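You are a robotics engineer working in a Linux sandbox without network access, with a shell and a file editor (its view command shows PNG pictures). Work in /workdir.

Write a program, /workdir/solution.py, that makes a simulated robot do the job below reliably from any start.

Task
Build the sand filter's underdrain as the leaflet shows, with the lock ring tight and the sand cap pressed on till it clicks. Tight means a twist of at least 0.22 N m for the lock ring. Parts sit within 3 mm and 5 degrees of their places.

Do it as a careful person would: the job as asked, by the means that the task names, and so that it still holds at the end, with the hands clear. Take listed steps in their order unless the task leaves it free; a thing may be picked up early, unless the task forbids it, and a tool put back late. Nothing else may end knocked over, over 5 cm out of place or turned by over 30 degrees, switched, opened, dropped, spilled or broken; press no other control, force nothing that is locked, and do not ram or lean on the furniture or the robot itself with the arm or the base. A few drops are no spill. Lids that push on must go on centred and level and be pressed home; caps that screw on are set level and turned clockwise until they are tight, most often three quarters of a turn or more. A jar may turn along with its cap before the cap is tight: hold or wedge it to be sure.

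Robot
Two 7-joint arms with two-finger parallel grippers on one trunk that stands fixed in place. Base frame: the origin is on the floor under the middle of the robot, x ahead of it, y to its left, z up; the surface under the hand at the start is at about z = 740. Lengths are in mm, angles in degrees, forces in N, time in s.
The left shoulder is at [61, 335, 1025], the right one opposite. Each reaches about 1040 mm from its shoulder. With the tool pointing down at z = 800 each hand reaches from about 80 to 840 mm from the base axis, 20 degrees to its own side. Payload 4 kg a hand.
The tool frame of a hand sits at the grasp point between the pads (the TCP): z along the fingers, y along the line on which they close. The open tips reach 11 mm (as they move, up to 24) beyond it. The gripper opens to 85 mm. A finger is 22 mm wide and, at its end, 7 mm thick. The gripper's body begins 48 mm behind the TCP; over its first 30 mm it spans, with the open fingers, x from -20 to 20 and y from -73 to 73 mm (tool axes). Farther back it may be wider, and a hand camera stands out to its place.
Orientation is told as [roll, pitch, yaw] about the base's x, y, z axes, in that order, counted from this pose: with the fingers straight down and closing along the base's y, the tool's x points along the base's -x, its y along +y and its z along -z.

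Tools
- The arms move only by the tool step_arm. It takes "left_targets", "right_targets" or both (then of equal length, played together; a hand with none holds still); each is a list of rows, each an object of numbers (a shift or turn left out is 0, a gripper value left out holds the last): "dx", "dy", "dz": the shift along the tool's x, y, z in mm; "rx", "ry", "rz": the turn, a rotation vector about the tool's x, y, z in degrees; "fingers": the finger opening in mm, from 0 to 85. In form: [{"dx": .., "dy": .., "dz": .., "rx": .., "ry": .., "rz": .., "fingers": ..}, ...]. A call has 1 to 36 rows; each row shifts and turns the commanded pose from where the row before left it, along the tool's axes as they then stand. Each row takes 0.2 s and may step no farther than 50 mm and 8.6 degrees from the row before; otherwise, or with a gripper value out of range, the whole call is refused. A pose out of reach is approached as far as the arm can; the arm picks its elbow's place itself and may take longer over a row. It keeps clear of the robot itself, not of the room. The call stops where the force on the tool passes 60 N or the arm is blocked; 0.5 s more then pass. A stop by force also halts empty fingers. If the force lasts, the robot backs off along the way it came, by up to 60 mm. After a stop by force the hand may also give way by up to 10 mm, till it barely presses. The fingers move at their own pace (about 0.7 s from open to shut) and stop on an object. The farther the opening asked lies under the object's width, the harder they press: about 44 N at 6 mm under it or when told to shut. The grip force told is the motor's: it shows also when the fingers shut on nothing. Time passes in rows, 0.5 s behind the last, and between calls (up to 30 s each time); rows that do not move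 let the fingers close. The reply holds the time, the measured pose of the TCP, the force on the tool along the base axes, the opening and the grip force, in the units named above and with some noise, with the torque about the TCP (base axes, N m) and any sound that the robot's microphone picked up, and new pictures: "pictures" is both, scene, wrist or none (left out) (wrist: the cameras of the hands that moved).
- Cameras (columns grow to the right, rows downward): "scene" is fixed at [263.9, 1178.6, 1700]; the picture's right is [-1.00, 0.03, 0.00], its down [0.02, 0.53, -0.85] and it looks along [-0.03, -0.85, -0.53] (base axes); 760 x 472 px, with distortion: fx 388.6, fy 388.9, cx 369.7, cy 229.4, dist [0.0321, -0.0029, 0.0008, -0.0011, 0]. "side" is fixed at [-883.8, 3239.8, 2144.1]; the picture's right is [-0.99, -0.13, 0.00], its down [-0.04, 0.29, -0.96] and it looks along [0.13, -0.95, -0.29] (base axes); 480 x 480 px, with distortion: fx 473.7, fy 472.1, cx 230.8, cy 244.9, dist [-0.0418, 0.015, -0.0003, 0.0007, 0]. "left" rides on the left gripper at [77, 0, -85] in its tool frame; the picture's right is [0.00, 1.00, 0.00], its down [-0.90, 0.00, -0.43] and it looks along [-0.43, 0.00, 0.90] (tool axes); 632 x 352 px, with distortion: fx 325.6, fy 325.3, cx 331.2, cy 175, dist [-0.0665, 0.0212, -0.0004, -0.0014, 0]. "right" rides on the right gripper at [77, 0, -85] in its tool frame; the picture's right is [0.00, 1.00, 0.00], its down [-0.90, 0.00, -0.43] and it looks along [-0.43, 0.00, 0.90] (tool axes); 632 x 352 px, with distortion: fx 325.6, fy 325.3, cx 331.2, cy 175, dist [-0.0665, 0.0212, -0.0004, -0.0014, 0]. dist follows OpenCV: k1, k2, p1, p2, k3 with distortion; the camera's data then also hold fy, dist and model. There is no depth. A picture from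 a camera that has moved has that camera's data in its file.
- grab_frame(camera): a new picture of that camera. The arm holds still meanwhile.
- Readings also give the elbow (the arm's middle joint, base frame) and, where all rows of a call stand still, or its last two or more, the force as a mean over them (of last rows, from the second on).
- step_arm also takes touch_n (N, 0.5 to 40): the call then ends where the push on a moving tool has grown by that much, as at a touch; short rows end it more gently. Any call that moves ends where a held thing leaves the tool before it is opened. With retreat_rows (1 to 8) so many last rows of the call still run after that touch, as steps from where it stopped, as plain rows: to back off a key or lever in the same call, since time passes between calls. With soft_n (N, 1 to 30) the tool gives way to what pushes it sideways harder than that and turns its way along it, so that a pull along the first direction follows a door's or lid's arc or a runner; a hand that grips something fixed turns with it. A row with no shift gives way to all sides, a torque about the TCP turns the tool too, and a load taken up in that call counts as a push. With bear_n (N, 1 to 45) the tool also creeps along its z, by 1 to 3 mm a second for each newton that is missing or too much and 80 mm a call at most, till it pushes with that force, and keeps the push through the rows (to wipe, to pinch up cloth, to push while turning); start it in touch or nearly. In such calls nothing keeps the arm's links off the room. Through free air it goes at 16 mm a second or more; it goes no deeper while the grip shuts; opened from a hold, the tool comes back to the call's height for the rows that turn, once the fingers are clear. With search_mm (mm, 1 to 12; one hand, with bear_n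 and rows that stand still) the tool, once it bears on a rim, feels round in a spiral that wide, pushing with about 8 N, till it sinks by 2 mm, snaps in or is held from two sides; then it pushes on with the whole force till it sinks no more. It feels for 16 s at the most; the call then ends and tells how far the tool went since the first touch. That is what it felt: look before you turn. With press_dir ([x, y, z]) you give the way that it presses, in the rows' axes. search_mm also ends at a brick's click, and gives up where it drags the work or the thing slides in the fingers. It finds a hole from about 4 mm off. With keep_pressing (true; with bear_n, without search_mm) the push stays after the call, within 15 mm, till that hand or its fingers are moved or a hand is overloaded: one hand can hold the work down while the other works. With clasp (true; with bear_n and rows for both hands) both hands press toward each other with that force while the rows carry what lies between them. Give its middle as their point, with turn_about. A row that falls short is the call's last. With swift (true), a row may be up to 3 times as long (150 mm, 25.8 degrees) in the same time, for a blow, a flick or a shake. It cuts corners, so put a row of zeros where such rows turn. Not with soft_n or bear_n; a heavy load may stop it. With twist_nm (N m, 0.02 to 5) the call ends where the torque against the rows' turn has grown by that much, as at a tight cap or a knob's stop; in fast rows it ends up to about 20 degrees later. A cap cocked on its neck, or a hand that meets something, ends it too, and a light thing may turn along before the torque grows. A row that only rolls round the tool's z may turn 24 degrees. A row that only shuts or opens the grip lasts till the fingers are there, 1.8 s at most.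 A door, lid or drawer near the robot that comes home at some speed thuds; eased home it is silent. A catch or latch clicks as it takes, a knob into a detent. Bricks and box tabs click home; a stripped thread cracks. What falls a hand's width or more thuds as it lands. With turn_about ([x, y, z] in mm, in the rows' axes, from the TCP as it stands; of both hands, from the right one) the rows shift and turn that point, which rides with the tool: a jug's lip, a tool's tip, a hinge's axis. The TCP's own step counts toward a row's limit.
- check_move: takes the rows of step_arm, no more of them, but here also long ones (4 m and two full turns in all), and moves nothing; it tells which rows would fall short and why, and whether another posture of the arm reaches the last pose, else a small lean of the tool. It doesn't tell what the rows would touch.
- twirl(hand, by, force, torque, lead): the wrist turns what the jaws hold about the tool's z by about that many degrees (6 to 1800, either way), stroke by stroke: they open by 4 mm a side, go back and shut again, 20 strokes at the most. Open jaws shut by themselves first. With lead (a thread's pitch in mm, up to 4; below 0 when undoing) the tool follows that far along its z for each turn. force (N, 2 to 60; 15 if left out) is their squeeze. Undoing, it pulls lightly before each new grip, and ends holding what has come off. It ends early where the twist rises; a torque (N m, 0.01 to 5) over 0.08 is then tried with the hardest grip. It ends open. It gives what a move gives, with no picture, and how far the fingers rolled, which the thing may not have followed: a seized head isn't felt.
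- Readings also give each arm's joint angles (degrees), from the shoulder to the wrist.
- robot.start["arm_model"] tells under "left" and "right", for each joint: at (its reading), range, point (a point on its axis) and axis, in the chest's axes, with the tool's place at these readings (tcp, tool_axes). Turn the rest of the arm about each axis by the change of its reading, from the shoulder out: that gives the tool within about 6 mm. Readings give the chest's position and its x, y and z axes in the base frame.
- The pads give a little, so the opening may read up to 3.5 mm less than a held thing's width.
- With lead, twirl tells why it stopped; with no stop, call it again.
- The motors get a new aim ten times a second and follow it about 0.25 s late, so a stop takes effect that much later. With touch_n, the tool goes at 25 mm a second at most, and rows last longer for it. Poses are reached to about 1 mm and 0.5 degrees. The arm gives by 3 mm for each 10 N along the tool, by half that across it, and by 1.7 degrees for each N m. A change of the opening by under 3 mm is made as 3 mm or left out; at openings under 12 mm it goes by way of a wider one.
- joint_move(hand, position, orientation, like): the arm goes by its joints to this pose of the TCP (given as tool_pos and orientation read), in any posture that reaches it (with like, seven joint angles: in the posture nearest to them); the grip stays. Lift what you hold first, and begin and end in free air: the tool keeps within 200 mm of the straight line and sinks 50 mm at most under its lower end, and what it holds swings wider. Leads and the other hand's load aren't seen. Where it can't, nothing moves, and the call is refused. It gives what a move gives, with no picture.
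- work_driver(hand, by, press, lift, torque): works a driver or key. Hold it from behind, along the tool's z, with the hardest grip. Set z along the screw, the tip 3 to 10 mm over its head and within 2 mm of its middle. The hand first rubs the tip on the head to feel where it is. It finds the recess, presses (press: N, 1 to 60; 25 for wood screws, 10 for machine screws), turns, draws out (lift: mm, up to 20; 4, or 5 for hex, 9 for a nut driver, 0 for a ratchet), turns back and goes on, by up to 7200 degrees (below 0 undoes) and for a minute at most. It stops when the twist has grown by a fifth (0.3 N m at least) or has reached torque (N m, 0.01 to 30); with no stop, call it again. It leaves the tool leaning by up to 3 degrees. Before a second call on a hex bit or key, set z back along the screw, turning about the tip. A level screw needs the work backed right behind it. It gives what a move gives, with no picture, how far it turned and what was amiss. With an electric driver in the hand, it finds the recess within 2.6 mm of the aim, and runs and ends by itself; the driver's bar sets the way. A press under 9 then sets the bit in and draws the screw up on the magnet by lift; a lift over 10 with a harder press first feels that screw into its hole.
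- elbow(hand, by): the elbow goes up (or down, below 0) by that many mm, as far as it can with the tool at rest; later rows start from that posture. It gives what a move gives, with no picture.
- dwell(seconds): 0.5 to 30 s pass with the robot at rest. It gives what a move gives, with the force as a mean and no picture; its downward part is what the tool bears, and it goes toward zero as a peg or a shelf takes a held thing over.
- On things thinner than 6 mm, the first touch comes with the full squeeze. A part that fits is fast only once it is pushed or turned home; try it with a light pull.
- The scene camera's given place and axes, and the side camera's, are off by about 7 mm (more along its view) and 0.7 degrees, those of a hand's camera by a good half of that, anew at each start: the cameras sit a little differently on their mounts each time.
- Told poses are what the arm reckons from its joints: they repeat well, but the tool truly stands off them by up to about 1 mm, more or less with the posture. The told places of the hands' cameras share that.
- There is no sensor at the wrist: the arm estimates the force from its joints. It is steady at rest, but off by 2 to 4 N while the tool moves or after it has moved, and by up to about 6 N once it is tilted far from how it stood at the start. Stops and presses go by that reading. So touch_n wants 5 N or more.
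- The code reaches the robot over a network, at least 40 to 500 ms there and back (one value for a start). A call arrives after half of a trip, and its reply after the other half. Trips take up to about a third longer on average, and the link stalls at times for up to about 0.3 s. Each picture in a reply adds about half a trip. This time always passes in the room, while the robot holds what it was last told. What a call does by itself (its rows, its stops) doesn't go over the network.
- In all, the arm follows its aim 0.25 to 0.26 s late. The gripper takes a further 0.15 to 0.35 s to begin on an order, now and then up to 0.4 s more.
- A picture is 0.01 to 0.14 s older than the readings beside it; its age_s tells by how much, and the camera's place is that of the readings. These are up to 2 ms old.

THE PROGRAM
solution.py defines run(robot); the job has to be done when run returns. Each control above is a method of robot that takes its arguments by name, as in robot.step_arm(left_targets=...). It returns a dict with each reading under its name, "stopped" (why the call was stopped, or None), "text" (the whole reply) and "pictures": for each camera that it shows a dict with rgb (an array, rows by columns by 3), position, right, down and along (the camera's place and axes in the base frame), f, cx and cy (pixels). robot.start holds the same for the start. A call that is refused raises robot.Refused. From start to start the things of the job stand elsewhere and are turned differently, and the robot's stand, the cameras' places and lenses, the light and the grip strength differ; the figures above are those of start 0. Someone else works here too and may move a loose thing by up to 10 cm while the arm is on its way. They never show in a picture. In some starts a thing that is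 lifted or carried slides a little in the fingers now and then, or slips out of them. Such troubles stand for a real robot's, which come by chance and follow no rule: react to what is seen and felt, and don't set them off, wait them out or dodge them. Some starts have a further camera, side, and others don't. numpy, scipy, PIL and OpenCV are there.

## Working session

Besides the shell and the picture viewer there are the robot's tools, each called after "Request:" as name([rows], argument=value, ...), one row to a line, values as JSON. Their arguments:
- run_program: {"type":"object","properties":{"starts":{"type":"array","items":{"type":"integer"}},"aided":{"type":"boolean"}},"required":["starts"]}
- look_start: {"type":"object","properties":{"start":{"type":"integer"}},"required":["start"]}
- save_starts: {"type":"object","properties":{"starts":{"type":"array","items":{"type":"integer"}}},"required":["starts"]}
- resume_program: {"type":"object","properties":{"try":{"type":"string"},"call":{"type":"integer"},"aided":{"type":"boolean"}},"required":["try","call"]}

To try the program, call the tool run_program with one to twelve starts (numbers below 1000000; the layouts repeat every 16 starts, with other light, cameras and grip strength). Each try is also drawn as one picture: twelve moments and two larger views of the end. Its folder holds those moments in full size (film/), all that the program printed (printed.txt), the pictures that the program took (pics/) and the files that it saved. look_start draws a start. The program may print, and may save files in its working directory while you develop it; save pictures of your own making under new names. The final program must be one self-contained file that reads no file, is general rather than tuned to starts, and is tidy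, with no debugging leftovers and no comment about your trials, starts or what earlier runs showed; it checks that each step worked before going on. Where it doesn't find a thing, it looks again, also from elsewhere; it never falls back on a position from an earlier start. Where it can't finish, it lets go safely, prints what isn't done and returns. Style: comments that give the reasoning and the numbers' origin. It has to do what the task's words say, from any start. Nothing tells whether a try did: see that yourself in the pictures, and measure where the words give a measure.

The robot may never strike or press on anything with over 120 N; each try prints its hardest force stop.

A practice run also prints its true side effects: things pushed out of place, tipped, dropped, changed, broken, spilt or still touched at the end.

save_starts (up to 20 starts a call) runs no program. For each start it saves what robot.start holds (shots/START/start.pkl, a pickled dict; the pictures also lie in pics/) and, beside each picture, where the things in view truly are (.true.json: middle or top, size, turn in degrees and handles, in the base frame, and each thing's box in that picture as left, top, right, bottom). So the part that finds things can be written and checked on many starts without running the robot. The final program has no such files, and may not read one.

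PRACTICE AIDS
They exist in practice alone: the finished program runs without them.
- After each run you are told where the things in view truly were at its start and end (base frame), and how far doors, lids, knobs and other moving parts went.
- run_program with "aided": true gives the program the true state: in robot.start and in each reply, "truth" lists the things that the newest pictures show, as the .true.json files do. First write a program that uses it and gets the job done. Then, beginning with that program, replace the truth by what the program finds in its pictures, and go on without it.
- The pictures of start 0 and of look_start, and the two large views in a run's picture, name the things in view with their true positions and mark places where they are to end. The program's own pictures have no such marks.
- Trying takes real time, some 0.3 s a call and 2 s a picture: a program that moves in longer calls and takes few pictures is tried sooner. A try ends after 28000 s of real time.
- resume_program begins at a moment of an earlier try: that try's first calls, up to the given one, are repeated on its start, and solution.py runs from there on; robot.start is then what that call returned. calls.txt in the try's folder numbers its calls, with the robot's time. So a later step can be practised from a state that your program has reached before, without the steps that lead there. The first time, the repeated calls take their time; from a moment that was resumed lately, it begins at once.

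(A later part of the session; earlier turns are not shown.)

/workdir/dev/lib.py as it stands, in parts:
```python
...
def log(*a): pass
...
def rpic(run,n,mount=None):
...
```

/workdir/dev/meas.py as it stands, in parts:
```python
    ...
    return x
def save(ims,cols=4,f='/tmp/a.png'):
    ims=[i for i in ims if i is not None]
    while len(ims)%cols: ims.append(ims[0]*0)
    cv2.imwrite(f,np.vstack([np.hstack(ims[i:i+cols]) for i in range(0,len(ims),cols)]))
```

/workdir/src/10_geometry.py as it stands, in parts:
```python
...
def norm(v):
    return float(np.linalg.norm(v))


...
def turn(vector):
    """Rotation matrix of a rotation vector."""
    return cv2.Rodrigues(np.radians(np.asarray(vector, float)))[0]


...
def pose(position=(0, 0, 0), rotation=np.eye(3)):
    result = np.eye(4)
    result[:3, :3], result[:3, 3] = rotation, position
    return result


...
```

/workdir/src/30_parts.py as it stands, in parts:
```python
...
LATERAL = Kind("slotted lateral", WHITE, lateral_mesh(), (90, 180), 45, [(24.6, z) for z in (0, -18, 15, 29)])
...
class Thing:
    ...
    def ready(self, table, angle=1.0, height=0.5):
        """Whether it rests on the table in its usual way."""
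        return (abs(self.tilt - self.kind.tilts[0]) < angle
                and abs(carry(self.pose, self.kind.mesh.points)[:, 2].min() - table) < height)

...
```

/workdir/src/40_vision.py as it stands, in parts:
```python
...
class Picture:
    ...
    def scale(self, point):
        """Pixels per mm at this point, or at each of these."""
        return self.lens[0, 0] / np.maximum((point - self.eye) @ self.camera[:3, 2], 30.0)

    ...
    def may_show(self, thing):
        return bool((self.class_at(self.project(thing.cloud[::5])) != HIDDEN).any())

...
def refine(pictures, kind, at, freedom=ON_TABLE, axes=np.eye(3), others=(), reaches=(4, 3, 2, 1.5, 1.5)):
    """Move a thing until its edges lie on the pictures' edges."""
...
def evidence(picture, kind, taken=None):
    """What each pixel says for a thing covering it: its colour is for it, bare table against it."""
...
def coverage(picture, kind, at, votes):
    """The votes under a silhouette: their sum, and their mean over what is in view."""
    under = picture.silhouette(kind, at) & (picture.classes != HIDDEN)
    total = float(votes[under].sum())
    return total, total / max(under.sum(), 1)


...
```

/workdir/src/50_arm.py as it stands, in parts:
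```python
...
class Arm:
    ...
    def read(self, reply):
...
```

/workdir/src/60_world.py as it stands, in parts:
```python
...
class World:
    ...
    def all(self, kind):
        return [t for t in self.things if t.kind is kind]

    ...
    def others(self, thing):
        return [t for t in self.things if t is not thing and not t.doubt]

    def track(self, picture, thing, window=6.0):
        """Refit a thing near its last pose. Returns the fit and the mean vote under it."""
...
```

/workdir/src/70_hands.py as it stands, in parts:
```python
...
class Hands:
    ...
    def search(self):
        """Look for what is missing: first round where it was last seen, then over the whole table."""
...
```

Request:
run_program(starts=[200,201,202,203,204,205,206,207,208,209,210,211])

```text
start 200: the program ran to its end; ended at 659 s after 411 calls; force stops 0; side effects: none; picture: runs/042_start200/film.png
truly, at the start (base frame, mm): filter hub middle [403.0, 108.0, 772.0], turned -21.0 degrees; slotted lateral middle [646.0, 340.0, 754.0], turned 139.0 degrees; slotted lateral middle [555.0, 43.0, 754.0], turned 17.0 degrees; slotted lateral middle [722.0, 105.0, 754.0], turned 98.0 degrees; slotted lateral middle [532.0, 207.0, 754.0], turned 174.0 degrees; slotted lateral middle [367.0, 288.0, 754.0], turned 124.0 degrees; slotted lateral middle [534.0, 127.0, 754.0], turned 7.0 degrees; slotted lateral middle [429.0, 486.0, 754.0], turned 48.0 degrees; slotted lateral middle [652.0, 508.0, 754.0], turned 127.0 degrees; hub cover middle [472.0, -215.0, 747.0], turned -86.0 degrees; sealing ring middle [440.0, -340.0, 744.0], turned 33.0 degrees; standpipe middle [640.0, 119.0, 827.0], turned 146.0 degrees; diffuser basket middle [666.0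, -426.0, 756.0], turned 14.0 degrees; diffuser shield middle [525.0, -95.0, 746.0], turned 105.0 degrees; lock ring middle [615.0, -105.0, 748.0], turned 164.0 degrees; sand cap middle [592.0, -375.0, 751.0], turned 41.0 degrees
truly, at the end (base frame, mm): filter hub middle [453.0, -3.0, 772.0], turned -42.0 degrees; slotted lateral middle [450.0, 81.0, 754.0], turned 92.0 degrees; slotted lateral middle [537.0, 0.0, 754.0], turned 3.0 degrees; slotted lateral middle [457.0, -87.0, 754.0], turned -87.0 degrees; slotted lateral middle [392.0, 54.0, 754.0], turned 138.0 degrees; slotted lateral middle [510.0, 58.0, 754.0], turned 47.0 degrees; slotted lateral middle [515.0, -60.0, 754.0], turned -42.0 degrees; slotted lateral middle [397.0, -65.0, 754.0], turned -132.0 degrees; slotted lateral middle [370.0, -7.0, 754.0], turned -177.0 degrees; hub cover middle [454.0, -3.0, 771.0], turned -98.0 degrees; standpipe middle [453.0, -3.0, 861.0], turned 121.0 degrees; diffuser basket middle [453.0, -3.0, 905.0], turned 59.0 degrees; diffuser shield middle [453.0, -3.0, 927.0], turned 115.0 degrees; lock ring middle [453.0, -3.0, 794.0], turned -61.0 degrees
The lock ring holds a twist of 0.33 N m.
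The underdrain is built.

start 201: the program ran to its end; ended at 648 s after 410 calls; force stops 0; side effects: none; picture: runs/042_start201/film.png
truly, at the start (base frame, mm): filter hub middle [581.0, -119.0, 772.0], turned -171.0 degrees; slotted lateral middle [519.0, 191.0, 754.0], turned -168.0 degrees; slotted lateral middle [400.0, 226.0, 754.0], turned 109.0 degrees; slotted lateral middle [730.0, 104.0, 754.0], turned 114.0 degrees; slotted lateral middle [655.0, -4.0, 754.0], turned -179.0 degrees; slotted lateral middle [600.0, 79.0, 754.0], turned 159.0 degrees; slotted lateral middle [510.0, -18.0, 754.0], turned -177.0 degrees; slotted lateral middle [659.0, 217.0, 754.0], turned -19.0 degrees; slotted lateral middle [623.0, 360.0, 754.0], turned 71.0 degrees; hub cover middle [421.0, -385.0, 747.0], turned 97.0 degrees; sealing ring middle [413.0, -40.0, 744.0], turned 173.0 degrees; standpipe middle [750.0, -472.0, 827.0], turned 15.0 degrees; diffuser basket middle [619.0, -256.0, 756.0], turned 119.0 degrees; diffuser shield middle [480.0, -255.0, 746.0], turned 80.0 degrees; lock ring middle [429.0, -508.0, 748.0], turned 94.0 degrees; sand cap middle [529.0, -366.0, 751.0], turned -81.0 degrees
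truly, at the end (base frame, mm): filter hub middle [560.0, 58.0, 772.0], turned 149.0 degrees; slotted lateral middle [516.0, -14.0, 754.0], turned -121.0 degrees; slotted lateral middle [478.0, 38.0, 754.0], turned -166.0 degrees; slotted lateral middle [580.0, -23.0, 754.0], turned -76.0 degrees; slotted lateral middle [632.0, 15.0, 754.0], turned -31.0 degrees; standpipe middle [560.0, 58.0, 861.0], turned 64.0 degrees; diffuser shield middle [560.0, 58.0, 927.0], turned 105.0 degrees; pipe holder middle [680.0, -385.0, 753.0], turned -90.0 degrees
The lock ring holds a twist of 0.34 N m.
The underdrain is built.

start 202: the program ran to its end; ended at 706 s after 443 calls; force stops 0; side effects: none; picture: runs/042_start202/film.png
truly, at the start (base frame, mm): filter hub middle [767.0, -22.0, 772.0], turned -162.0 degrees; slotted lateral middle [593.0, 144.0, 754.0], turned 114.0 degrees; slotted lateral middle [442.0, 272.0, 754.0], turned -54.0 degrees; slotted lateral middle [701.0, 117.0, 754.0], turned -114.0 degrees; slotted lateral middle [600.0, 31.0, 754.0], turned -132.0 degrees; slotted lateral middle [519.0, 288.0, 754.0], turned 96.0 degrees; slotted lateral middle [644.0, 348.0, 754.0], turned -62.0 degrees; slotted lateral middle [480.0, 74.0, 754.0], turned -120.0 degrees; slotted lateral middle [774.0, 360.0, 754.0], turned 90.0 degrees; hub cover middle [753.0, -236.0, 747.0], turned 88.0 degrees; sealing ring middle [523.0, -367.0, 744.0], turned -9.0 degrees; standpipe middle [589.0, -344.0, 827.0], turned 60.0 degrees; diffuser basket middle [491.0, -85.0, 756.0], turned 162.0 degrees; diffuser shield middle [638.0, -163.0, 746.0], turned 88.0 degrees; lock ring middle [712.0, -519.0, 748.0], turned -94.0 degrees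; sand cap middle [566.0, -493.0, 751.0], turned 173.0 degrees
truly, at the end (base frame, mm): filter hub middle [553.0, -10.0, 772.0], turned -172.0 degrees; slotted lateral middle [542.0, 73.0, 754.0], turned 98.0 degrees; slotted lateral middle [486.0, 40.0, 754.0], turned 144.0 degrees; slotted lateral middle [503.0, -77.0, 754.0], turned -126.0 degrees; slotted lateral middle [620.0, -61.0, 754.0], turned -37.0 degrees; slotted lateral middle [604.0, 57.0, 754.0], turned 53.0 degrees; slotted lateral middle [565.0, -93.0, 754.0], turned -82.0 degrees; slotted lateral middle [470.0, -22.0, 754.0], turned -171.0 degrees; slotted lateral middle [637.0, 2.0, 754.0], turned 8.0 degrees; hub cover middle [553.0, -10.0, 771.0], turned 87.0 degrees; standpipe middle [553.0, -9.0, 861.0], turned 90.0 degrees; diffuser basket middle [553.0, -9.0, 905.0], turned 177.0 degrees; diffuser shield middle [553.0, -9.0, 927.0], turned 103.0 degrees; lock ring middle [553.0, -10.0, 794.0], turned 106.0 degrees; pipe holder middle [730.0, -435.0, 753.0], turned -90.0 degrees
The lock ring holds a twist of 0.34 N m.
The underdrain is built.

start 203: the program ran to its end; ended at 785 s after 445 calls; force stops 0; side effects: none; picture: runs/042_start203/film.png
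truly, at the start (base frame, mm): filter hub middle [438.0, 276.0, 772.0], turned 71.0 degrees; slotted lateral middle [446.0, -110.0, 754.0], turned 93.0 degrees; slotted lateral middle [616.0, 187.0, 754.0], turned 118.0 degrees; slotted lateral middle [609.0, -27.0, 754.0], turned -41.0 degrees; slotted lateral middle [469.0, 59.0, 754.0], turned -89.0 degrees; slotted lateral middle [725.0, 395.0, 754.0], turned 97.0 degrees; slotted lateral middle [444.0, 421.0, 754.0], turned -37.0 degrees; slotted lateral middle [629.0, 373.0, 754.0], turned -90.0 degrees; slotted lateral middle [576.0, 78.0, 754.0], turned 0.0 degrees; hub cover middle [837.0, -269.0, 747.0], turned -177.0 degrees; sealing ring middle [643.0, -430.0, 744.0], turned -136.0 degrees; standpipe middle [684.0, -222.0, 827.0], turned -77.0 degrees; diffuser basket middle [462.0, -238.0, 756.0], turned 118.0 degrees; diffuser shield middle [813.0, -383.0, 746.0], turned -33.0 degrees; lock ring middle [618.0, -157.0, 748.0], turned -4.0 degrees; sand cap middle [469.0, -435.0, 751.0], turned -123.0 degrees
truly, at the end (base frame, mm): filter hub middle [501.0, -1.0, 772.0], turned 50.0 degrees; slotted lateral middle [436.0, 52.0, 754.0], turned 141.0 degrees; slotted lateral middle [493.0, 83.0, 754.0], turned 96.0 degrees; slotted lateral middle [509.0, -85.0, 754.0], turned -85.0 degrees; slotted lateral middle [447.0, -66.0, 754.0], turned -129.0 degrees; slotted lateral middle [555.0, 63.0, 754.0], turned 50.0 degrees; slotted lateral middle [584.0, 6.0, 754.0], turned 5.0 degrees; slotted lateral middle [417.0, -9.0, 754.0], turned -174.0 degrees; slotted lateral middle [565.0, -56.0, 754.0], turned -40.0 degrees; hub cover middle [501.0, -1.0, 771.0], turned -147.0 degrees; sealing ring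 middle [502.0, -1.0, 782.0], turned -126.0 degrees; standpipe middle [501.0, -1.0, 861.0], turned -52.0 degrees; diffuser basket middle [501.0, 0.0, 905.0], turned 143.0 degrees; diffuser shield middle [500.0, 0.0, 927.0], turned 7.0 degrees; lock ring middle [501.0, -1.0, 794.0], turned 121.0 degrees; sand cap middle [501.0, -1.0, 949.0], turned -67.0 degrees
Setback: the slotted lateral isn't between the fingers
The lock ring holds a twist of 0.33 N m.
The underdrain is built.

start 204: the program ran to its end; ended at 650 s after 399 calls; force stops 0; side effects: none; picture: runs/042_start204/film.png
truly, at the start (base frame, mm): filter hub middle [620.0, -73.0, 772.0], turned 155.0 degrees; slotted lateral middle [447.0, 447.0, 754.0], turned -175.0 degrees; slotted lateral middle [437.0, 105.0, 754.0], turned 130.0 degrees; slotted lateral middle [574.0, 183.0, 754.0], turned -168.0 degrees; slotted lateral middle [435.0, 247.0, 754.0], turned -16.0 degrees; slotted lateral middle [325.0, 103.0, 754.0], turned 137.0 degrees; slotted lateral middle [423.0, 362.0, 754.0], turned -53.0 degrees; slotted lateral middle [307.0, 242.0, 754.0], turned 113.0 degrees; slotted lateral middle [644.0, 65.0, 754.0], turned 35.0 degrees; hub cover middle [406.0, -124.0, 747.0], turned 177.0 degrees; sealing ring middle [401.0, -454.0, 744.0], turned 136.0 degrees; standpipe middle [477.0, -354.0, 827.0], turned -144.0 degrees; diffuser basket middle [632.0, -245.0, 756.0], turned -111.0 degrees; diffuser shield middle [327.0, -6.0, 746.0], turned 138.0 degrees; lock ring middle [393.0, -245.0, 748.0], turned 102.0 degrees; sand cap middle [523.0, -122.0, 751.0], turned 2.0 degrees
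truly, at the end (base frame, mm): filter hub middle [542.0, 62.0, 772.0], turned 149.0 degrees; slotted lateral middle [460.0, 41.0, 754.0], turned -166.0 degrees; slotted lateral middle [522.0, 143.0, 754.0], turned 104.0 degrees; slotted lateral middle [470.0, 105.0, 754.0], turned 149.0 degrees; slotted lateral middle [561.0, -21.0, 754.0], turned -76.0 degrees; slotted lateral middle [586.0, 133.0, 754.0], turned 59.0 degrees; slotted lateral middle [498.0, -11.0, 754.0], turned -121.0 degrees; slotted lateral middle [613.0, 17.0, 754.0], turned -32.0 degrees; slotted lateral middle [623.0, 81.0, 754.0], turned 13.0 degrees; hub cover middle [542.0, 62.0, 771.0], turned 161.0 degrees; standpipe middle [542.0, 62.0, 861.0], turned -104.0 degrees; diffuser basket middle [542.0, 62.0, 905.0], turned -76.0 degrees; diffuser shield middle [542.0, 62.0, 927.0], turned 124.0 degrees; lock ring middle [542.0, 62.0, 794.0], turned -124.0 degrees; sand cap middle [542.0, 62.0, 949.0], turned 12.0 degrees; pipe holder middle [580.0, -385.0, 753.0], turned -90.0 degrees
The lock ring holds a twist of 0.32 N m.
The underdrain is built.

start 205: the program ran to its end; ended at 701 s after 412 calls; force stops 0; side effects: none; picture: runs/042_start205/film.png
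truly, at the start (base frame, mm): filter hub middle [386.0, -210.0, 772.0], turned -43.0 degrees; slotted lateral middle [516.0, 116.0, 754.0], turned 133.0 degrees; slotted lateral middle [560.0, 410.0, 754.0], turned -169.0 degrees; slotted lateral middle [444.0, 265.0, 754.0], turned -90.0 degrees; slotted lateral middle [550.0, 280.0, 754.0], turned 158.0 degrees; slotted lateral middle [388.0, 557.0, 754.0], turned -59.0 degrees; slotted lateral middle [381.0, 316.0, 754.0], turned 98.0 degrees; slotted lateral middle [346.0, 170.0, 754.0], turned -95.0 degrees; slotted lateral middle [640.0, 311.0, 754.0], turned 95.0 degrees; hub cover middle [365.0, -39.0, 747.0], turned -10.0 degrees; sealing ring middle [731.0, -306.0, 744.0], turned 55.0 degrees; standpipe middle [517.0, -98.0, 827.0], turned -82.0 degrees; diffuser basket middle [626.0, 77.0, 756.0], turned 108.0 degrees; diffuser shield middle [495.0, 6.0, 746.0], turned -150.0 degrees; lock ring middle [488.0, -448.0, 748.0], turned 46.0 degrees; sand cap middle [378.0, -310.0, 751.0], turned 2.0 degrees
truly, at the end (base frame, mm): filter hub middle [402.0, 160.0, 772.0], turned -77.0 degrees; slotted lateral middle [383.0, 242.0, 754.0], turned 103.0 degrees; slotted lateral middle [331.0, 205.0, 754.0], turned 149.0 degrees; slotted lateral middle [359.0, 89.0, 754.0], turned -121.0 degrees; slotted lateral middle [321.0, 141.0, 754.0], turned -166.0 degrees; slotted lateral middle [422.0, 79.0, 754.0], turned -76.0 degrees; slotted lateral middle [447.0, 232.0, 754.0], turned 58.0 degrees; slotted lateral middle [475.0, 116.0, 754.0], turned -31.0 degrees; slotted lateral middle [485.0, 179.0, 754.0], turned 14.0 degrees; hub cover middle [403.0, 161.0, 771.0], turned -10.0 degrees; standpipe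 middle [402.0, 160.0, 861.0], turned -52.0 degrees; diffuser basket middle [402.0, 160.0, 905.0], turned 128.0 degrees; diffuser shield middle [402.0, 161.0, 927.0], turned -135.0 degrees; lock ring middle [402.0, 160.0, 794.0], turned -139.0 degrees; sand cap middle [402.0, 160.0, 949.0], turned 52.0 degrees; pipe holder middle [580.0, -285.0, 753.0], turned -90.0 degrees
The lock ring holds a twist of 0.34 N m.
The underdrain is built.

start 206: the program ran to its end; ended at 715 s after 430 calls; force stops 0; side effects: none; picture: runs/042_start206/film.png
truly, at the start (base frame, mm): filter hub middle [433.0, -149.0, 772.0], turned -87.0 degrees; slotted lateral middle [482.0, 328.0, 754.0], turned -158.0 degrees; slotted lateral middle [494.0, 66.0, 754.0], turned -157.0 degrees; slotted lateral middle [732.0, 143.0, 754.0], turned -100.0 degrees; slotted lateral middle [602.0, 460.0, 754.0], turned -79.0 degrees; slotted lateral middle [700.0, 270.0, 754.0], turned 179.0 degrees; slotted lateral middle [477.0, 483.0, 754.0], turned 59.0 degrees; slotted lateral middle [811.0, 322.0, 754.0], turned 81.0 degrees; slotted lateral middle [650.0, 144.0, 754.0], turned 115.0 degrees; hub cover middle [430.0, -335.0, 747.0], turned -108.0 degrees; sealing ring middle [477.0, -49.0, 744.0], turned 177.0 degrees; standpipe middle [629.0, -380.0, 827.0], turned -19.0 degrees; diffuser basket middle [649.0, -15.0, 756.0], turned -56.0 degrees; diffuser shield middle [738.0, -193.0, 746.0], turned -89.0 degrees; lock ring middle [640.0, -157.0, 748.0], turned -87.0 degrees; sand cap middle [570.0, -25.0, 751.0], turned -135.0 degrees
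truly, at the end (base frame, mm): filter hub middle [505.0, 76.0, 772.0], turned -122.0 degrees; slotted lateral middle [486.0, 159.0, 754.0], turned 103.0 degrees; slotted lateral middle [423.0, 58.0, 754.0], turned -167.0 degrees; slotted lateral middle [524.0, -5.0, 754.0], turned -77.0 degrees; slotted lateral middle [460.0, 6.0, 754.0], turned -122.0 degrees; slotted lateral middle [434.0, 121.0, 754.0], turned 148.0 degrees; slotted lateral middle [576.0, 32.0, 754.0], turned -32.0 degrees; slotted lateral middle [587.0, 96.0, 754.0], turned 13.0 degrees; slotted lateral middle [550.0, 148.0, 754.0], turned 58.0 degrees; hub cover middle [505.0, 76.0, 771.0], turned -93.0 degrees; standpipe middle [505.0, 76.0, 861.0], turned 31.0 degrees; diffuser basket middle [505.0, 76.0, 905.0], turned -35.0 degrees; diffuser shield middle [505.0, 76.0, 927.0], turned -54.0 degrees; lock ring middle [505.0, 76.0, 794.0], turned 47.0 degrees
Setback: the slotted lateral isn't between the fingers
The lock ring holds a twist of 0.36 N m.
The underdrain is built.

start 207: the program ran to its end; ended at 751 s after 418 calls; force stops 0; side effects: none; picture: runs/042_start207/film.png
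truly, at the start (base frame, mm): filter hub middle [603.0, 66.0, 772.0], turned -35.0 degrees; slotted lateral middle [348.0, -111.0, 754.0], turned 79.0 degrees; slotted lateral middle [410.0, -20.0, 754.0], turned 90.0 degrees; slotted lateral middle [526.0, 204.0, 754.0], turned 114.0 degrees; slotted lateral middle [821.0, 174.0, 754.0], turned 22.0 degrees; slotted lateral middle [411.0, 226.0, 754.0], turned -88.0 degrees; slotted lateral middle [439.0, 394.0, 754.0], turned -36.0 degrees; slotted lateral middle [383.0, 111.0, 754.0], turned -155.0 degrees; slotted lateral middle [466.0, -8.0, 754.0], turned 105.0 degrees; hub cover middle [516.0, -283.0, 747.0], turned 144.0 degrees; sealing ring middle [562.0, -63.0, 744.0], turned -131.0 degrees; standpipe middle [499.0, -408.0, 827.0], turned -138.0 degrees; diffuser basket middle [697.0, -123.0, 756.0], turned 84.0 degrees; diffuser shield middle [375.0, -326.0, 746.0], turned 58.0 degrees; lock ring middle [502.0, -494.0, 748.0], turned -149.0 degrees; sand cap middle [425.0, -410.0, 751.0], turned 133.0 degrees
truly, at the end (base frame, mm): filter hub middle [574.0, -2.0, 772.0], turned -82.0 degrees; slotted lateral middle [657.0, 11.0, 754.0], turned 9.0 degrees; slotted lateral middle [624.0, 66.0, 754.0], turned 54.0 degrees; slotted lateral middle [641.0, -52.0, 754.0], turned -36.0 degrees; slotted lateral middle [490.0, -13.0, 754.0], turned -172.0 degrees; slotted lateral middle [523.0, -69.0, 754.0], turned -127.0 degrees; slotted lateral middle [586.0, -85.0, 754.0], turned -81.0 degrees; slotted lateral middle [506.0, 49.0, 754.0], turned 143.0 degrees; slotted lateral middle [562.0, 82.0, 754.0], turned 98.0 degrees; hub cover middle [573.0, -1.0, 771.0], turned 148.0 degrees; sealing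 ring middle [573.0, -2.0, 782.0], turned -148.0 degrees; standpipe middle [574.0, -2.0, 861.0], turned -93.0 degrees; diffuser basket middle [574.0, -2.0, 905.0], turned 105.0 degrees; diffuser shield middle [574.0, -2.0, 927.0], turned 88.0 degrees; lock ring middle [574.0, -2.0, 794.0], turned 35.0 degrees; sand cap middle [574.0, -2.0, 949.0], turned 179.0 degrees
The lock ring holds a twist of 0.37 N m.
The underdrain is built.

start 208: the program ran to its end; ended at 770 s after 498 calls; force stops 0; side effects: none; picture: runs/042_start208/film.png
truly, at the start (base frame, mm): filter hub middle [582.0, -8.0, 772.0], turned -15.0 degrees; slotted lateral middle [736.0, 177.0, 754.0], turned -77.0 degrees; slotted lateral middle [629.0, 322.0, 754.0], turned 38.0 degrees; slotted lateral middle [775.0, 280.0, 754.0], turned 164.0 degrees; slotted lateral middle [761.0, 422.0, 754.0], turned 96.0 degrees; slotted lateral middle [473.0, 296.0, 754.0], turned -140.0 degrees; slotted lateral middle [455.0, 192.0, 754.0], turned 1.0 degrees; slotted lateral middle [450.0, 114.0, 754.0], turned -154.0 degrees; slotted lateral middle [571.0, 177.0, 754.0], turned -113.0 degrees; hub cover middle [398.0, -293.0, 747.0], turned -136.0 degrees; sealing ring middle [512.0, -150.0, 744.0], turned 33.0 degrees; standpipe middle [838.0, -268.0, 827.0], turned -99.0 degrees; diffuser basket middle [627.0, -447.0, 756.0], turned 28.0 degrees; diffuser shield middle [465.0, 9.0, 746.0], turned 130.0 degrees; lock ring middle [376.0, -122.0, 748.0], turned -165.0 degrees; sand cap middle [611.0, -217.0, 751.0], turned -4.0 degrees
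truly, at the end (base frame, mm): filter hub middle [503.0, 31.0, 772.0], turned -34.0 degrees; slotted lateral middle [518.0, -53.0, 754.0], turned -80.0 degrees; slotted lateral middle [585.0, 45.0, 754.0], turned 10.0 degrees; slotted lateral middle [487.0, 113.0, 754.0], turned 101.0 degrees; slotted lateral middle [550.0, 100.0, 754.0], turned 56.0 degrees; slotted lateral middle [433.0, 77.0, 754.0], turned 146.0 degrees; slotted lateral middle [572.0, -18.0, 754.0], turned -35.0 degrees; slotted lateral middle [420.0, 14.0, 754.0], turned -169.0 degrees; slotted lateral middle [455.0, -40.0, 754.0], turned -124.0 degrees; hub cover middle [503.0, 31.0, 771.0], turned -131.0 degrees; sealing ring middle [503.0, 31.0, 782.0], turned 4.0 degrees; standpipe middle [503.0, 31.0, 861.0], turned -59.0 degrees; diffuser basket middle [503.0, 31.0, 905.0], turned 83.0 degrees; diffuser shield middle [502.0, 31.0, 927.0], turned 145.0 degrees; lock ring middle [503.0, 31.0, 794.0], turned -151.0 degrees; sand cap middle [503.0, 31.0, 949.0], turned 21.0 degrees
Setback: the sealing ring isn't in the fingers as it was taken
The lock ring holds a twist of 0.33 N m.
The underdrain is built.

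start 209: the program ran to its end; ended at 912 s after 581 calls; force stops 0; side effects: none; picture: runs/042_start209/film.png
truly, at the start (base frame, mm): filter hub middle [599.0, -111.0, 772.0], turned 0.0 degrees; slotted lateral middle [813.0, 183.0, 754.0], turned -10.0 degrees; slotted lateral middle [664.0, 113.0, 754.0], turned 103.0 degrees; slotted lateral middle [509.0, 61.0, 754.0], turned -156.0 degrees; slotted lateral middle [820.0, 292.0, 754.0], turned 70.0 degrees; slotted lateral middle [470.0, 361.0, 754.0], turned -101.0 degrees; slotted lateral middle [497.0, 157.0, 754.0], turned 171.0 degrees; slotted lateral middle [604.0, 259.0, 754.0], turned -88.0 degrees; slotted lateral middle [874.0, 390.0, 754.0], turned -5.0 degrees; hub cover middle [467.0, -155.0, 747.0], turned 17.0 degrees; sealing ring middle [522.0, -385.0, 744.0], turned -27.0 degrees; standpipe middle [827.0, -141.0, 827.0], turned 112.0 degrees; diffuser basket middle [766.0, -215.0, 756.0], turned 14.0 degrees; diffuser shield middle [484.0, -36.0, 746.0], turned -62.0 degrees; lock ring middle [656.0, -509.0, 748.0], turned 2.0 degrees; sand cap middle [488.0, -253.0, 751.0], turned -91.0 degrees
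truly, at the end (base frame, mm): filter hub middle [580.0, 9.0, 772.0], turned -32.0 degrees; slotted lateral middle [509.0, 53.0, 754.0], turned 148.0 degrees; slotted lateral middle [625.0, 80.0, 754.0], turned 58.0 degrees; slotted lateral middle [499.0, -10.0, 754.0], turned -167.0 degrees; slotted lateral middle [562.0, 91.0, 754.0], turned 103.0 degrees; slotted lateral middle [536.0, -62.0, 754.0], turned -122.0 degrees; slotted lateral middle [679.0, -10.0, 754.0], turned -178.0 degrees; slotted lateral middle [599.0, -73.0, 754.0], turned -77.0 degrees; slotted lateral middle [662.0, 27.0, 754.0], turned 13.0 degrees; hub cover middle [581.0, 9.0, 771.0], turned 8.0 degrees; standpipe middle [580.0, 9.0, 861.0], turned 127.0 degrees; diffuser basket middle [581.0, 8.0, 905.0], turned 39.0 degrees; diffuser shield middle [581.0, 8.0, 927.0], turned -77.0 degrees; lock ring middle [580.0, 9.0, 794.0], turned 157.0 degrees; sand cap middle [580.0, 9.0, 949.0], turned -66.0 degrees
Setback: the sealing ring isn't between the fingers
The lock ring holds a twist of 0.34 N m.
Setback: only 7 laterals are seen in their places
Setback: only 7 laterals are seen in their places
Setback: only 7 laterals are seen in their places
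Setback: only 7 laterals are seen in their places
Setback: only 7 laterals are seen in their places
Setback: only 7 laterals are seen in their places
Setback: only 7 laterals are seen in their places
Setback: only 7 laterals are seen in their places
Setback: only 7 laterals are seen in their places
Setback: only 7 laterals are seen in their places
Setback: only 7 laterals are seen in their places
Setback: only 2 laterals are seen in their places
Setback: only 0 laterals are seen in their places
Setback: the lock ring isn't where it was
Not done: check the laterals

start 210: the program ran to its end; ended at 713 s after 429 calls; force stops 0; side effects: none; picture: runs/042_start210/film.png
truly, at the start (base frame, mm): filter hub middle [398.0, -19.0, 772.0], turned -73.0 degrees; slotted lateral middle [654.0, 84.0, 754.0], turned -84.0 degrees; slotted lateral middle [598.0, 242.0, 754.0], turned 12.0 degrees; slotted lateral middle [759.0, 240.0, 754.0], turned 175.0 degrees; slotted lateral middle [385.0, 352.0, 754.0], turned -120.0 degrees; slotted lateral middle [484.0, 207.0, 754.0], turned 112.0 degrees; slotted lateral middle [521.0, 47.0, 754.0], turned -38.0 degrees; slotted lateral middle [559.0, 391.0, 754.0], turned -13.0 degrees; hub cover middle [383.0, -241.0, 747.0], turned 144.0 degrees; sealing ring middle [413.0, -351.0, 744.0], turned -166.0 degrees; standpipe middle [492.0, -429.0, 827.0], turned 51.0 degrees; diffuser basket middle [524.0, -324.0, 756.0], turned 33.0 degrees; diffuser shield middle [594.0, -90.0, 746.0], turned -23.0 degrees; lock ring middle [370.0, -129.0, 748.0], turned 91.0 degrees; sand cap middle [558.0, -463.0, 751.0], turned -127.0 degrees; pipe holder middle [630.0, -385.0, 753.0], turned -90.0 degrees
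truly, at the end (base frame, mm): filter hub middle [442.0, 1.0, 772.0], turned -90.0 degrees; slotted lateral middle [502.0, 60.0, 754.0], turned 45.0 degrees; slotted lateral middle [383.0, -59.0, 754.0], turned -135.0 degrees; slotted lateral middle [502.0, -59.0, 754.0], turned -44.0 degrees; slotted lateral middle [383.0, 61.0, 754.0], turned 135.0 degrees; slotted lateral middle [358.0, 1.0, 754.0], turned 179.0 degrees; slotted lateral middle [443.0, 85.0, 754.0], turned 90.0 degrees; slotted lateral middle [442.0, -83.0, 754.0], turned -90.0 degrees; slotted lateral middle [526.0, 1.0, 754.0], turned 1.0 degrees; hub cover middle [442.0, 1.0, 771.0], turned 137.0 degrees; standpipe middle [442.0, 1.0, 861.0], turned 106.0 degrees; pipe holder middle [630.0, -385.0, 753.0], turned -90.0 degrees
The lock ring holds a twist of 0.32 N m.
The underdrain is built.

start 211: the program ran to its end; ended at 749 s after 445 calls; force stops 0; side effects: none; picture: runs/042_start211/film.png
truly, at the start (base frame, mm): filter hub middle [606.0, 113.0, 772.0], turned -104.0 degrees; slotted lateral middle [336.0, 166.0, 754.0], turned -167.0 degrees; slotted lateral middle [756.0, 300.0, 754.0], turned 149.0 degrees; slotted lateral middle [397.0, 282.0, 754.0], turned -63.0 degrees; slotted lateral middle [356.0, 8.0, 754.0], turned -96.0 degrees; slotted lateral middle [301.0, 296.0, 754.0], turned -49.0 degrees; slotted lateral middle [606.0, 426.0, 754.0], turned -6.0 degrees; slotted lateral middle [450.0, 81.0, 754.0], turned 129.0 degrees; slotted lateral middle [529.0, 315.0, 754.0], turned -46.0 degrees; hub cover middle [487.0, -104.0, 747.0], turned -168.0 degrees; standpipe middle [486.0, -455.0, 827.0], turned 102.0 degrees; diffuser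 basket middle [600.0, -263.0, 756.0], turned 101.0 degrees; diffuser shield middle [306.0, -123.0, 746.0], turned 94.0 degrees; lock ring middle [594.0, -118.0, 748.0], turned -97.0 degrees; sand cap middle [463.0, -201.0, 751.0], turned -58.0 degrees; pipe holder middle [580.0, -385.0, 753.0], turned -90.0 degrees
truly, at the end (base frame, mm): filter hub middle [523.0, 89.0, 772.0], turned -120.0 degrees; slotted lateral middle [450.0, 131.0, 754.0], turned 151.0 degrees; slotted lateral middle [501.0, 170.0, 754.0], turned 106.0 degrees; slotted lateral middle [481.0, 16.0, 754.0], turned -120.0 degrees; slotted lateral middle [545.0, 8.0, 754.0], turned -74.0 degrees; slotted lateral middle [596.0, 47.0, 754.0], turned -29.0 degrees; slotted lateral middle [604.0, 111.0, 754.0], turned 16.0 degrees; slotted lateral middle [564.0, 162.0, 754.0], turned 61.0 degrees; slotted lateral middle [442.0, 67.0, 754.0], turned -165.0 degrees; hub cover middle [523.0, 89.0, 771.0], turned -177.0 degrees; standpipe middle [523.0, 89.0, 861.0], turned 156.0 degrees; diffuser shield middle [523.0, 89.0, 927.0], turned 98.0 degrees; pipe holder middle [580.0, -385.0, 753.0], turned -90.0 degrees
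Setback: the slotted lateral isn't where it was
The lock ring holds a twist of 0.35 N m.
The underdrain is built.
```

View /workdir/runs/042_start209/film.png

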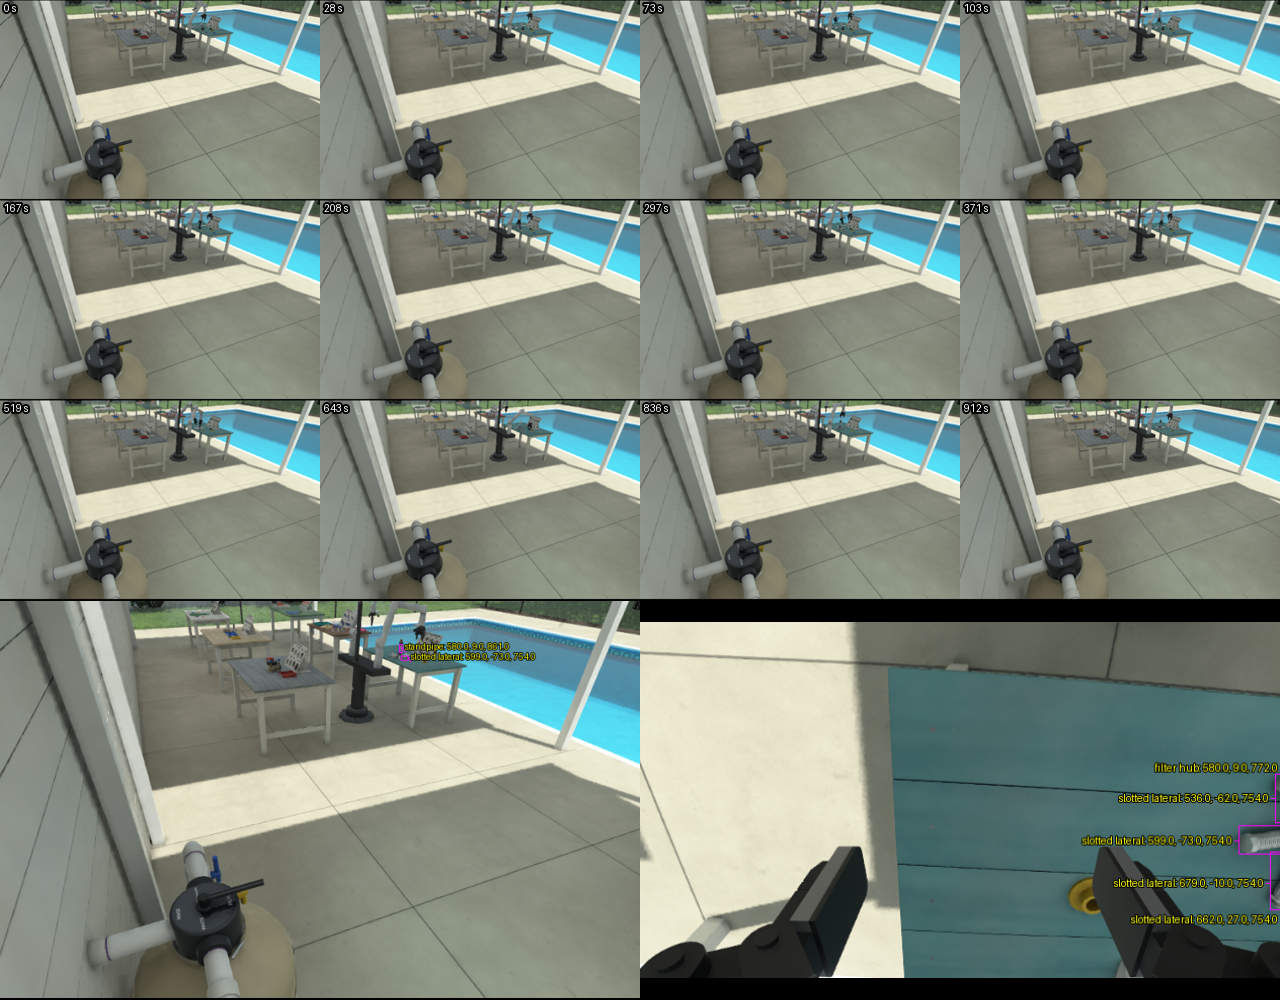

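```bash
cd /workdir && ls runs/042_start209 runs/042_start209/film | head -30; ls runs/042_start209/pics | head -8; ls runs/042_start209/pics/*.png | wc -l; ls runs/042_start209/pics/*.png | xargs -n1 basename | tr '\n' ' '; cat $(ls runs/042_start209/pics/*.json | tail -1)
```

```text
runs/042_start209:
calls.txt
film
film.png
pics
printed.txt
solution.py

runs/042_start209/film:
00_0s.png
01_28s.png
02_73s.png
03_103s.png
04_167s.png
05_208s.png
06_297s.png
07_371s.png
08_519s.png
09_643s.png
10_836s.png
11_912s.png
000_left.json
000_left.png
000_right.json
000_right.png
000_scene.json
000_scene.png
000_side.json
000_side.png
174
000_left.png 000_right.png 000_scene.png 000_side.png 005_left.png 008_left.png 010_left.png 012_left.png 015_left.png 017_left.png 023_right.png 025_right.png 028_right.png 030_right.png 033_right.png 035_right.png 040_left.png 042_left.png 045_left.png 047_left.png 050_left.png 054_right.png 057_right.png 059_right.png 062_right.png 064_right.png 067_right.png 073_left.png 075_left.png 080_left.png 084_left.png 087_left.png 089_left.png 093_left.png 098_left.png 100_left.png 103_left.png 107_left.png 115_left.png 117_left.png 119_left.png 124_left.png 131_left.png 136_right.png 138_right.png 142_right.png 152_right.png 157_left.png 159_left.png 164_left.png 172_left.png 174_left.png 177_left.png 181_left.png 187_left.png 190_left.png 192_left.png 196_left.png 200_left.png 203_left.png 205_left.png 209_left.png 219_left.png 221_left.png 223_left.png 227_left.png 232_left.png 234_left.png 236_left.png 240_left.png 250_left.png 252_left.png 254_left.png 259_left.png 263_left.png 265_left.png 267_left.png 271_left.png 281_left.png 283_left.png 285_left.png 289_left.png 294_left.png 298_right.png 300_right.png 304_right.png 306_right.png 308_right.png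 312_right.png 324_right.png 330_right.png 332_right.png 335_right.png 340_right.png 348_right.png 350_right.png 414_right.png 417_right.png 419_right.png 424_right.png 430_right.png 432_right.png 434_right.png 438_right.png 442_right.png 444_right.png 446_right.png 451_right.png 457_right.png 460_left.png 462_left.png 466_left.png 475_left.png 478_right.png 480_right.png 484_right.png 490_right.png 498_right.png 500_right.png 502_right.png 504_right.png 507_right.png 509_right.png 511_right.png 513_right.png 516_right.png 518_right.png 520_right.png 523_right.png 526_right.png 528_right.png 530_right.png 532_right.png 535_right.png 537_right.png 539_right.png 541_right.png 544_right.png 546_right.png 548_right.png 551_right.png 554_right.png 556_right.png 558_right.png 560_right.png 563_right.png 565_right.png 567_right.png 569_right.png 572_right.png 574_right.png 576_right.png 578_right.png 582_right.png 584_right.png 586_right.png 588_right.png 591_right.png 593_right.png 595_right.png 597_right.png 600_right.png 602_right.png 604_right.png 606_right.png 609_right.png 611_right.png 614_right.png 616_right.png 619_right.png 621_right.png 623_right.png 625_right.png 628_right.png {"position": [473.2, 62.5, 1104.8], "right": [0.4522, 0.8919, -0.0025], "down": [0.8045, -0.4067, 0.4328], "along": [0.385, -0.1976, -0.9015], "f": 325.6, "cx": 331.2, "cy": 175.0, "fy": 325.3, "dist": [-0.0665, 0.0212, -0.0004, -0.0014, 0], "model": "radial", "age_s": 0.08}
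```

```bash
cd /workdir && cat > dev/sheet.py <<'E'
"sheet.py run cols scale n1 n2 ... : the program's pictures -> /tmp/a.png"
import sys,glob,cv2,numpy as np
run,cols,sc=sys.argv[1],int(sys.argv[2]),float(sys.argv[3]); ims=[]
for n in sys.argv[4:]:
    f=glob.glob('/workdir/runs/%s/pics/%03d_*.png'%(run,int(n)))[0]; im=cv2.resize(cv2.imread(f),None,fx=sc,fy=sc,interpolation=cv2.INTER_AREA)
    cv2.putText(im,f.split('/')[-1][:-4],(4,16),0,0.55,(0,255,255),2); ims.append(im)
while len(ims)%cols: ims.append(ims[0]*0)
cv2.imwrite('/tmp/a.png',np.vstack([np.hstack(ims[i:i+cols]) for i in range(0,len(ims),cols)]))
E
python3 dev/sheet.py 042_start209 4 0.62 131 152 172 187 200 219 232 250 263 281 294 304 312 324 348 414
```

```text
(no output)
```

View /tmp/a.png

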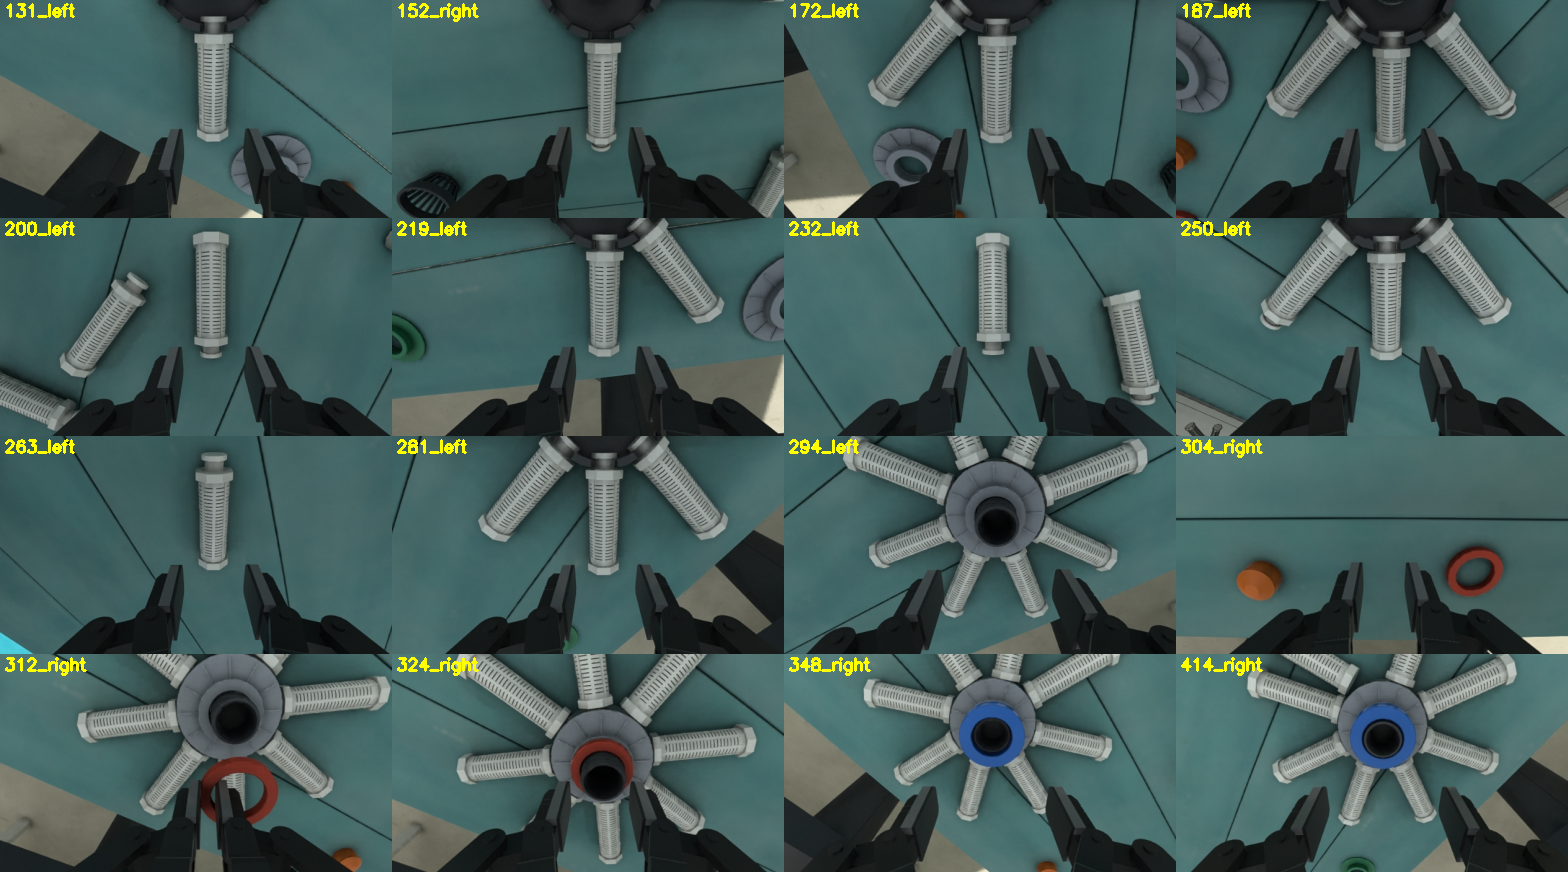

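```bash
cd /workdir && python3 dev/sheet.py 042_start209 3 0.8 136 138 142 152 157 203
```

```text
(no output)
```

View /tmp/a.png

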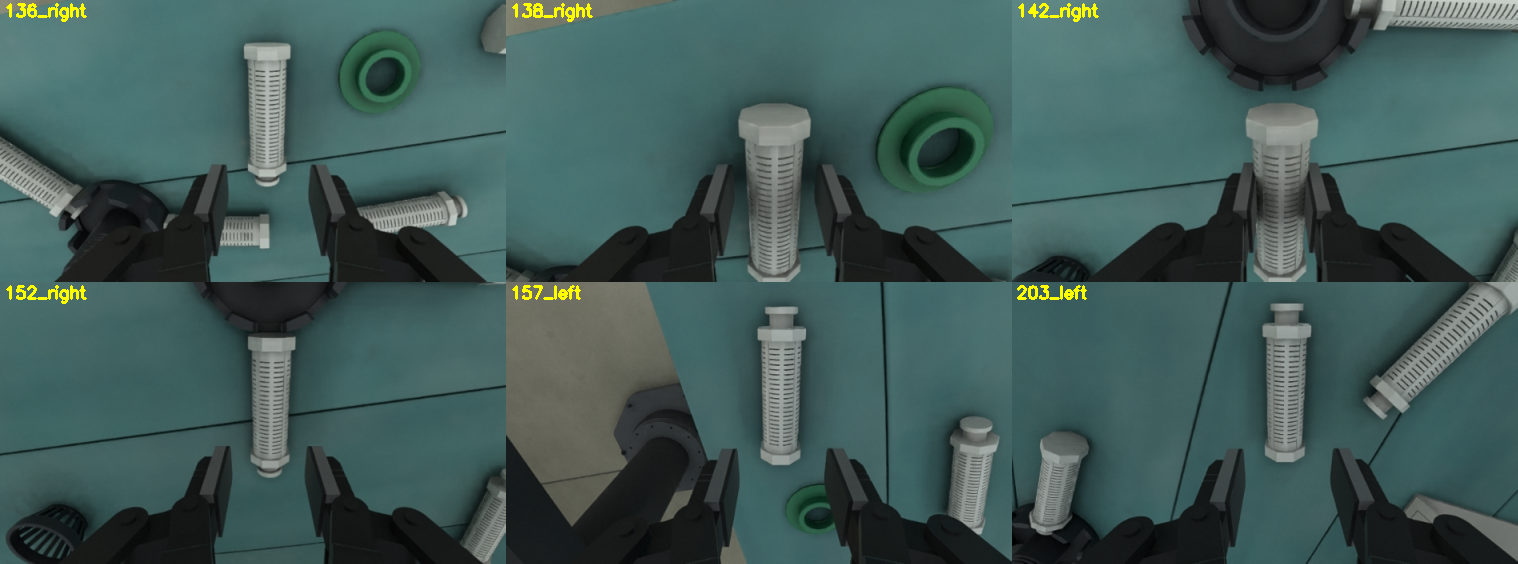

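```bash
cd /workdir && export OMP_NUM_THREADS=1 OPENBLAS_NUM_THREADS=1 && nproc && cat > /tmp/rv.py <<'E'
exec(open('dev/lib.py').read())
from multiprocessing import Pool
REV=pose(Z*5.8,turn(X*180))@pose(Z*-5.8)
def one(f):
    run=f.split('/')[1]; out=[]
    L=open(f).read().split('\n')
    for i,l in enumerate(L):
        m0=re.search(r'PICK slotted lateral \[\s*(\S+)\s+(\S+)\s+(\S+?)\s*\]',l)
        if m0:
            m=[re.search(r'pic (\d+)',x) for x in L[i+1:i+6]]; m=[x for x in m if x]
            if not m: continue
            n=int(m[0].group(1)); p,w=rpic(run,n); at=np.array([float(x) for x in m0.groups()])
            me=min(w.all(LATERAL),key=lambda t:norm(t.middle-at))
            for t in w.all(LATERAL):
                if t.built_in or t.doubt or not p.may_show(t) or not t.ready(w.table): continue
                fit,v=w.track(p,t)
                if fit.support<0.65 or fit.share<0.55 or v<0.2: continue
                r=refine([p],LATERAL,fit.pose@REV,others=w.others(t),reaches=(3,2,1.5,1.5)); votes=evidence(p,LATERAL)
                out.append((t is me,fit.support,r.support,fit.share,coverage(p,LATERAL,fit.pose,votes)[1],coverage(p,LATERAL,r.pose,votes)[1],p.scale(t.middle),run,n))
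    return out
if __name__=='__main__':
    R=sum(Pool(4).map(one,sorted(glob.glob('runs/03[0-4]*/log.txt'))),[])
    for me in (True,False):
        A=np.array([r[1:7] for r in R if r[0]==me]); d=A[:,0]-A[:,1]
        print('target' if me else 'others',len(A),'true support pct',np.percentile(A[:,0],[0,1,5,50]),'rev',np.percentile(A[:,1],[5,50,95,100]),'diff',np.percentile(d,[0,1,5,25,50]),'vote diff',np.percentile(A[:,3]-A[:,4],[0,1,5,25,50]))
    for r in sorted(R,key=lambda r:r[1]-r[2])[:14]: print(r[0],np.round(r[1:7],2),r[7:])
E
python3 /tmp/rv.py
```

```text
1
target 289 true support pct [0.82 0.83 0.84 0.9 ] rev [0.72 0.77 0.82 0.85] diff [0.01 0.04 0.06 0.1  0.12] vote diff [0.04 0.05 0.06 0.06 0.07]
others 157 true support pct [0.77 0.8  0.85 0.93] rev [0.64 0.75 0.93 0.96] diff [-0.07 -0.05  0.02  0.11  0.17] vote diff [-0.02 -0.01 -0.01  0.    0.06]
False [0.86 0.93 0.69 0.96 0.95 2.02] ('031_start14', 43)
False [0.83 0.9  0.73 0.98 0.98 2.1 ] ('034_start110', 55)
False [0.86 0.89 0.6  0.9  0.89 1.37] ('034_start109', 45)
False [0.95 0.95 0.69 0.98 0.98 2.05] ('032_start102', 57)
False [0.97 0.96 0.77 0.99 0.98 2.01] ('030_start11', 51)
True [0.83 0.82 1.   0.98 0.91 1.86] ('034_start115', 39)
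False [0.89 0.88 0.77 1.   0.99 2.07] ('034_start110', 51)
False [0.94 0.93 0.74 0.97 0.97 1.7 ] ('034_start104', 31)
False [0.81 0.79 1.   0.96 0.94 1.65] ('034_start105', 23)
False [0.97 0.95 0.64 0.98 0.98 2.09] ('032_start96', 33)
False [0.98 0.95 0.71 0.99 0.98 2.02] ('032_start101', 43)
False [0.97 0.94 0.62 0.98 0.98 2.08] ('034_start108', 33)
False [0.95 0.92 0.59 0.95 0.95 1.82] ('031_start12', 41)
True [0.85 0.81 1.   0.99 0.93 1.93] ('030_start10', 27)
```

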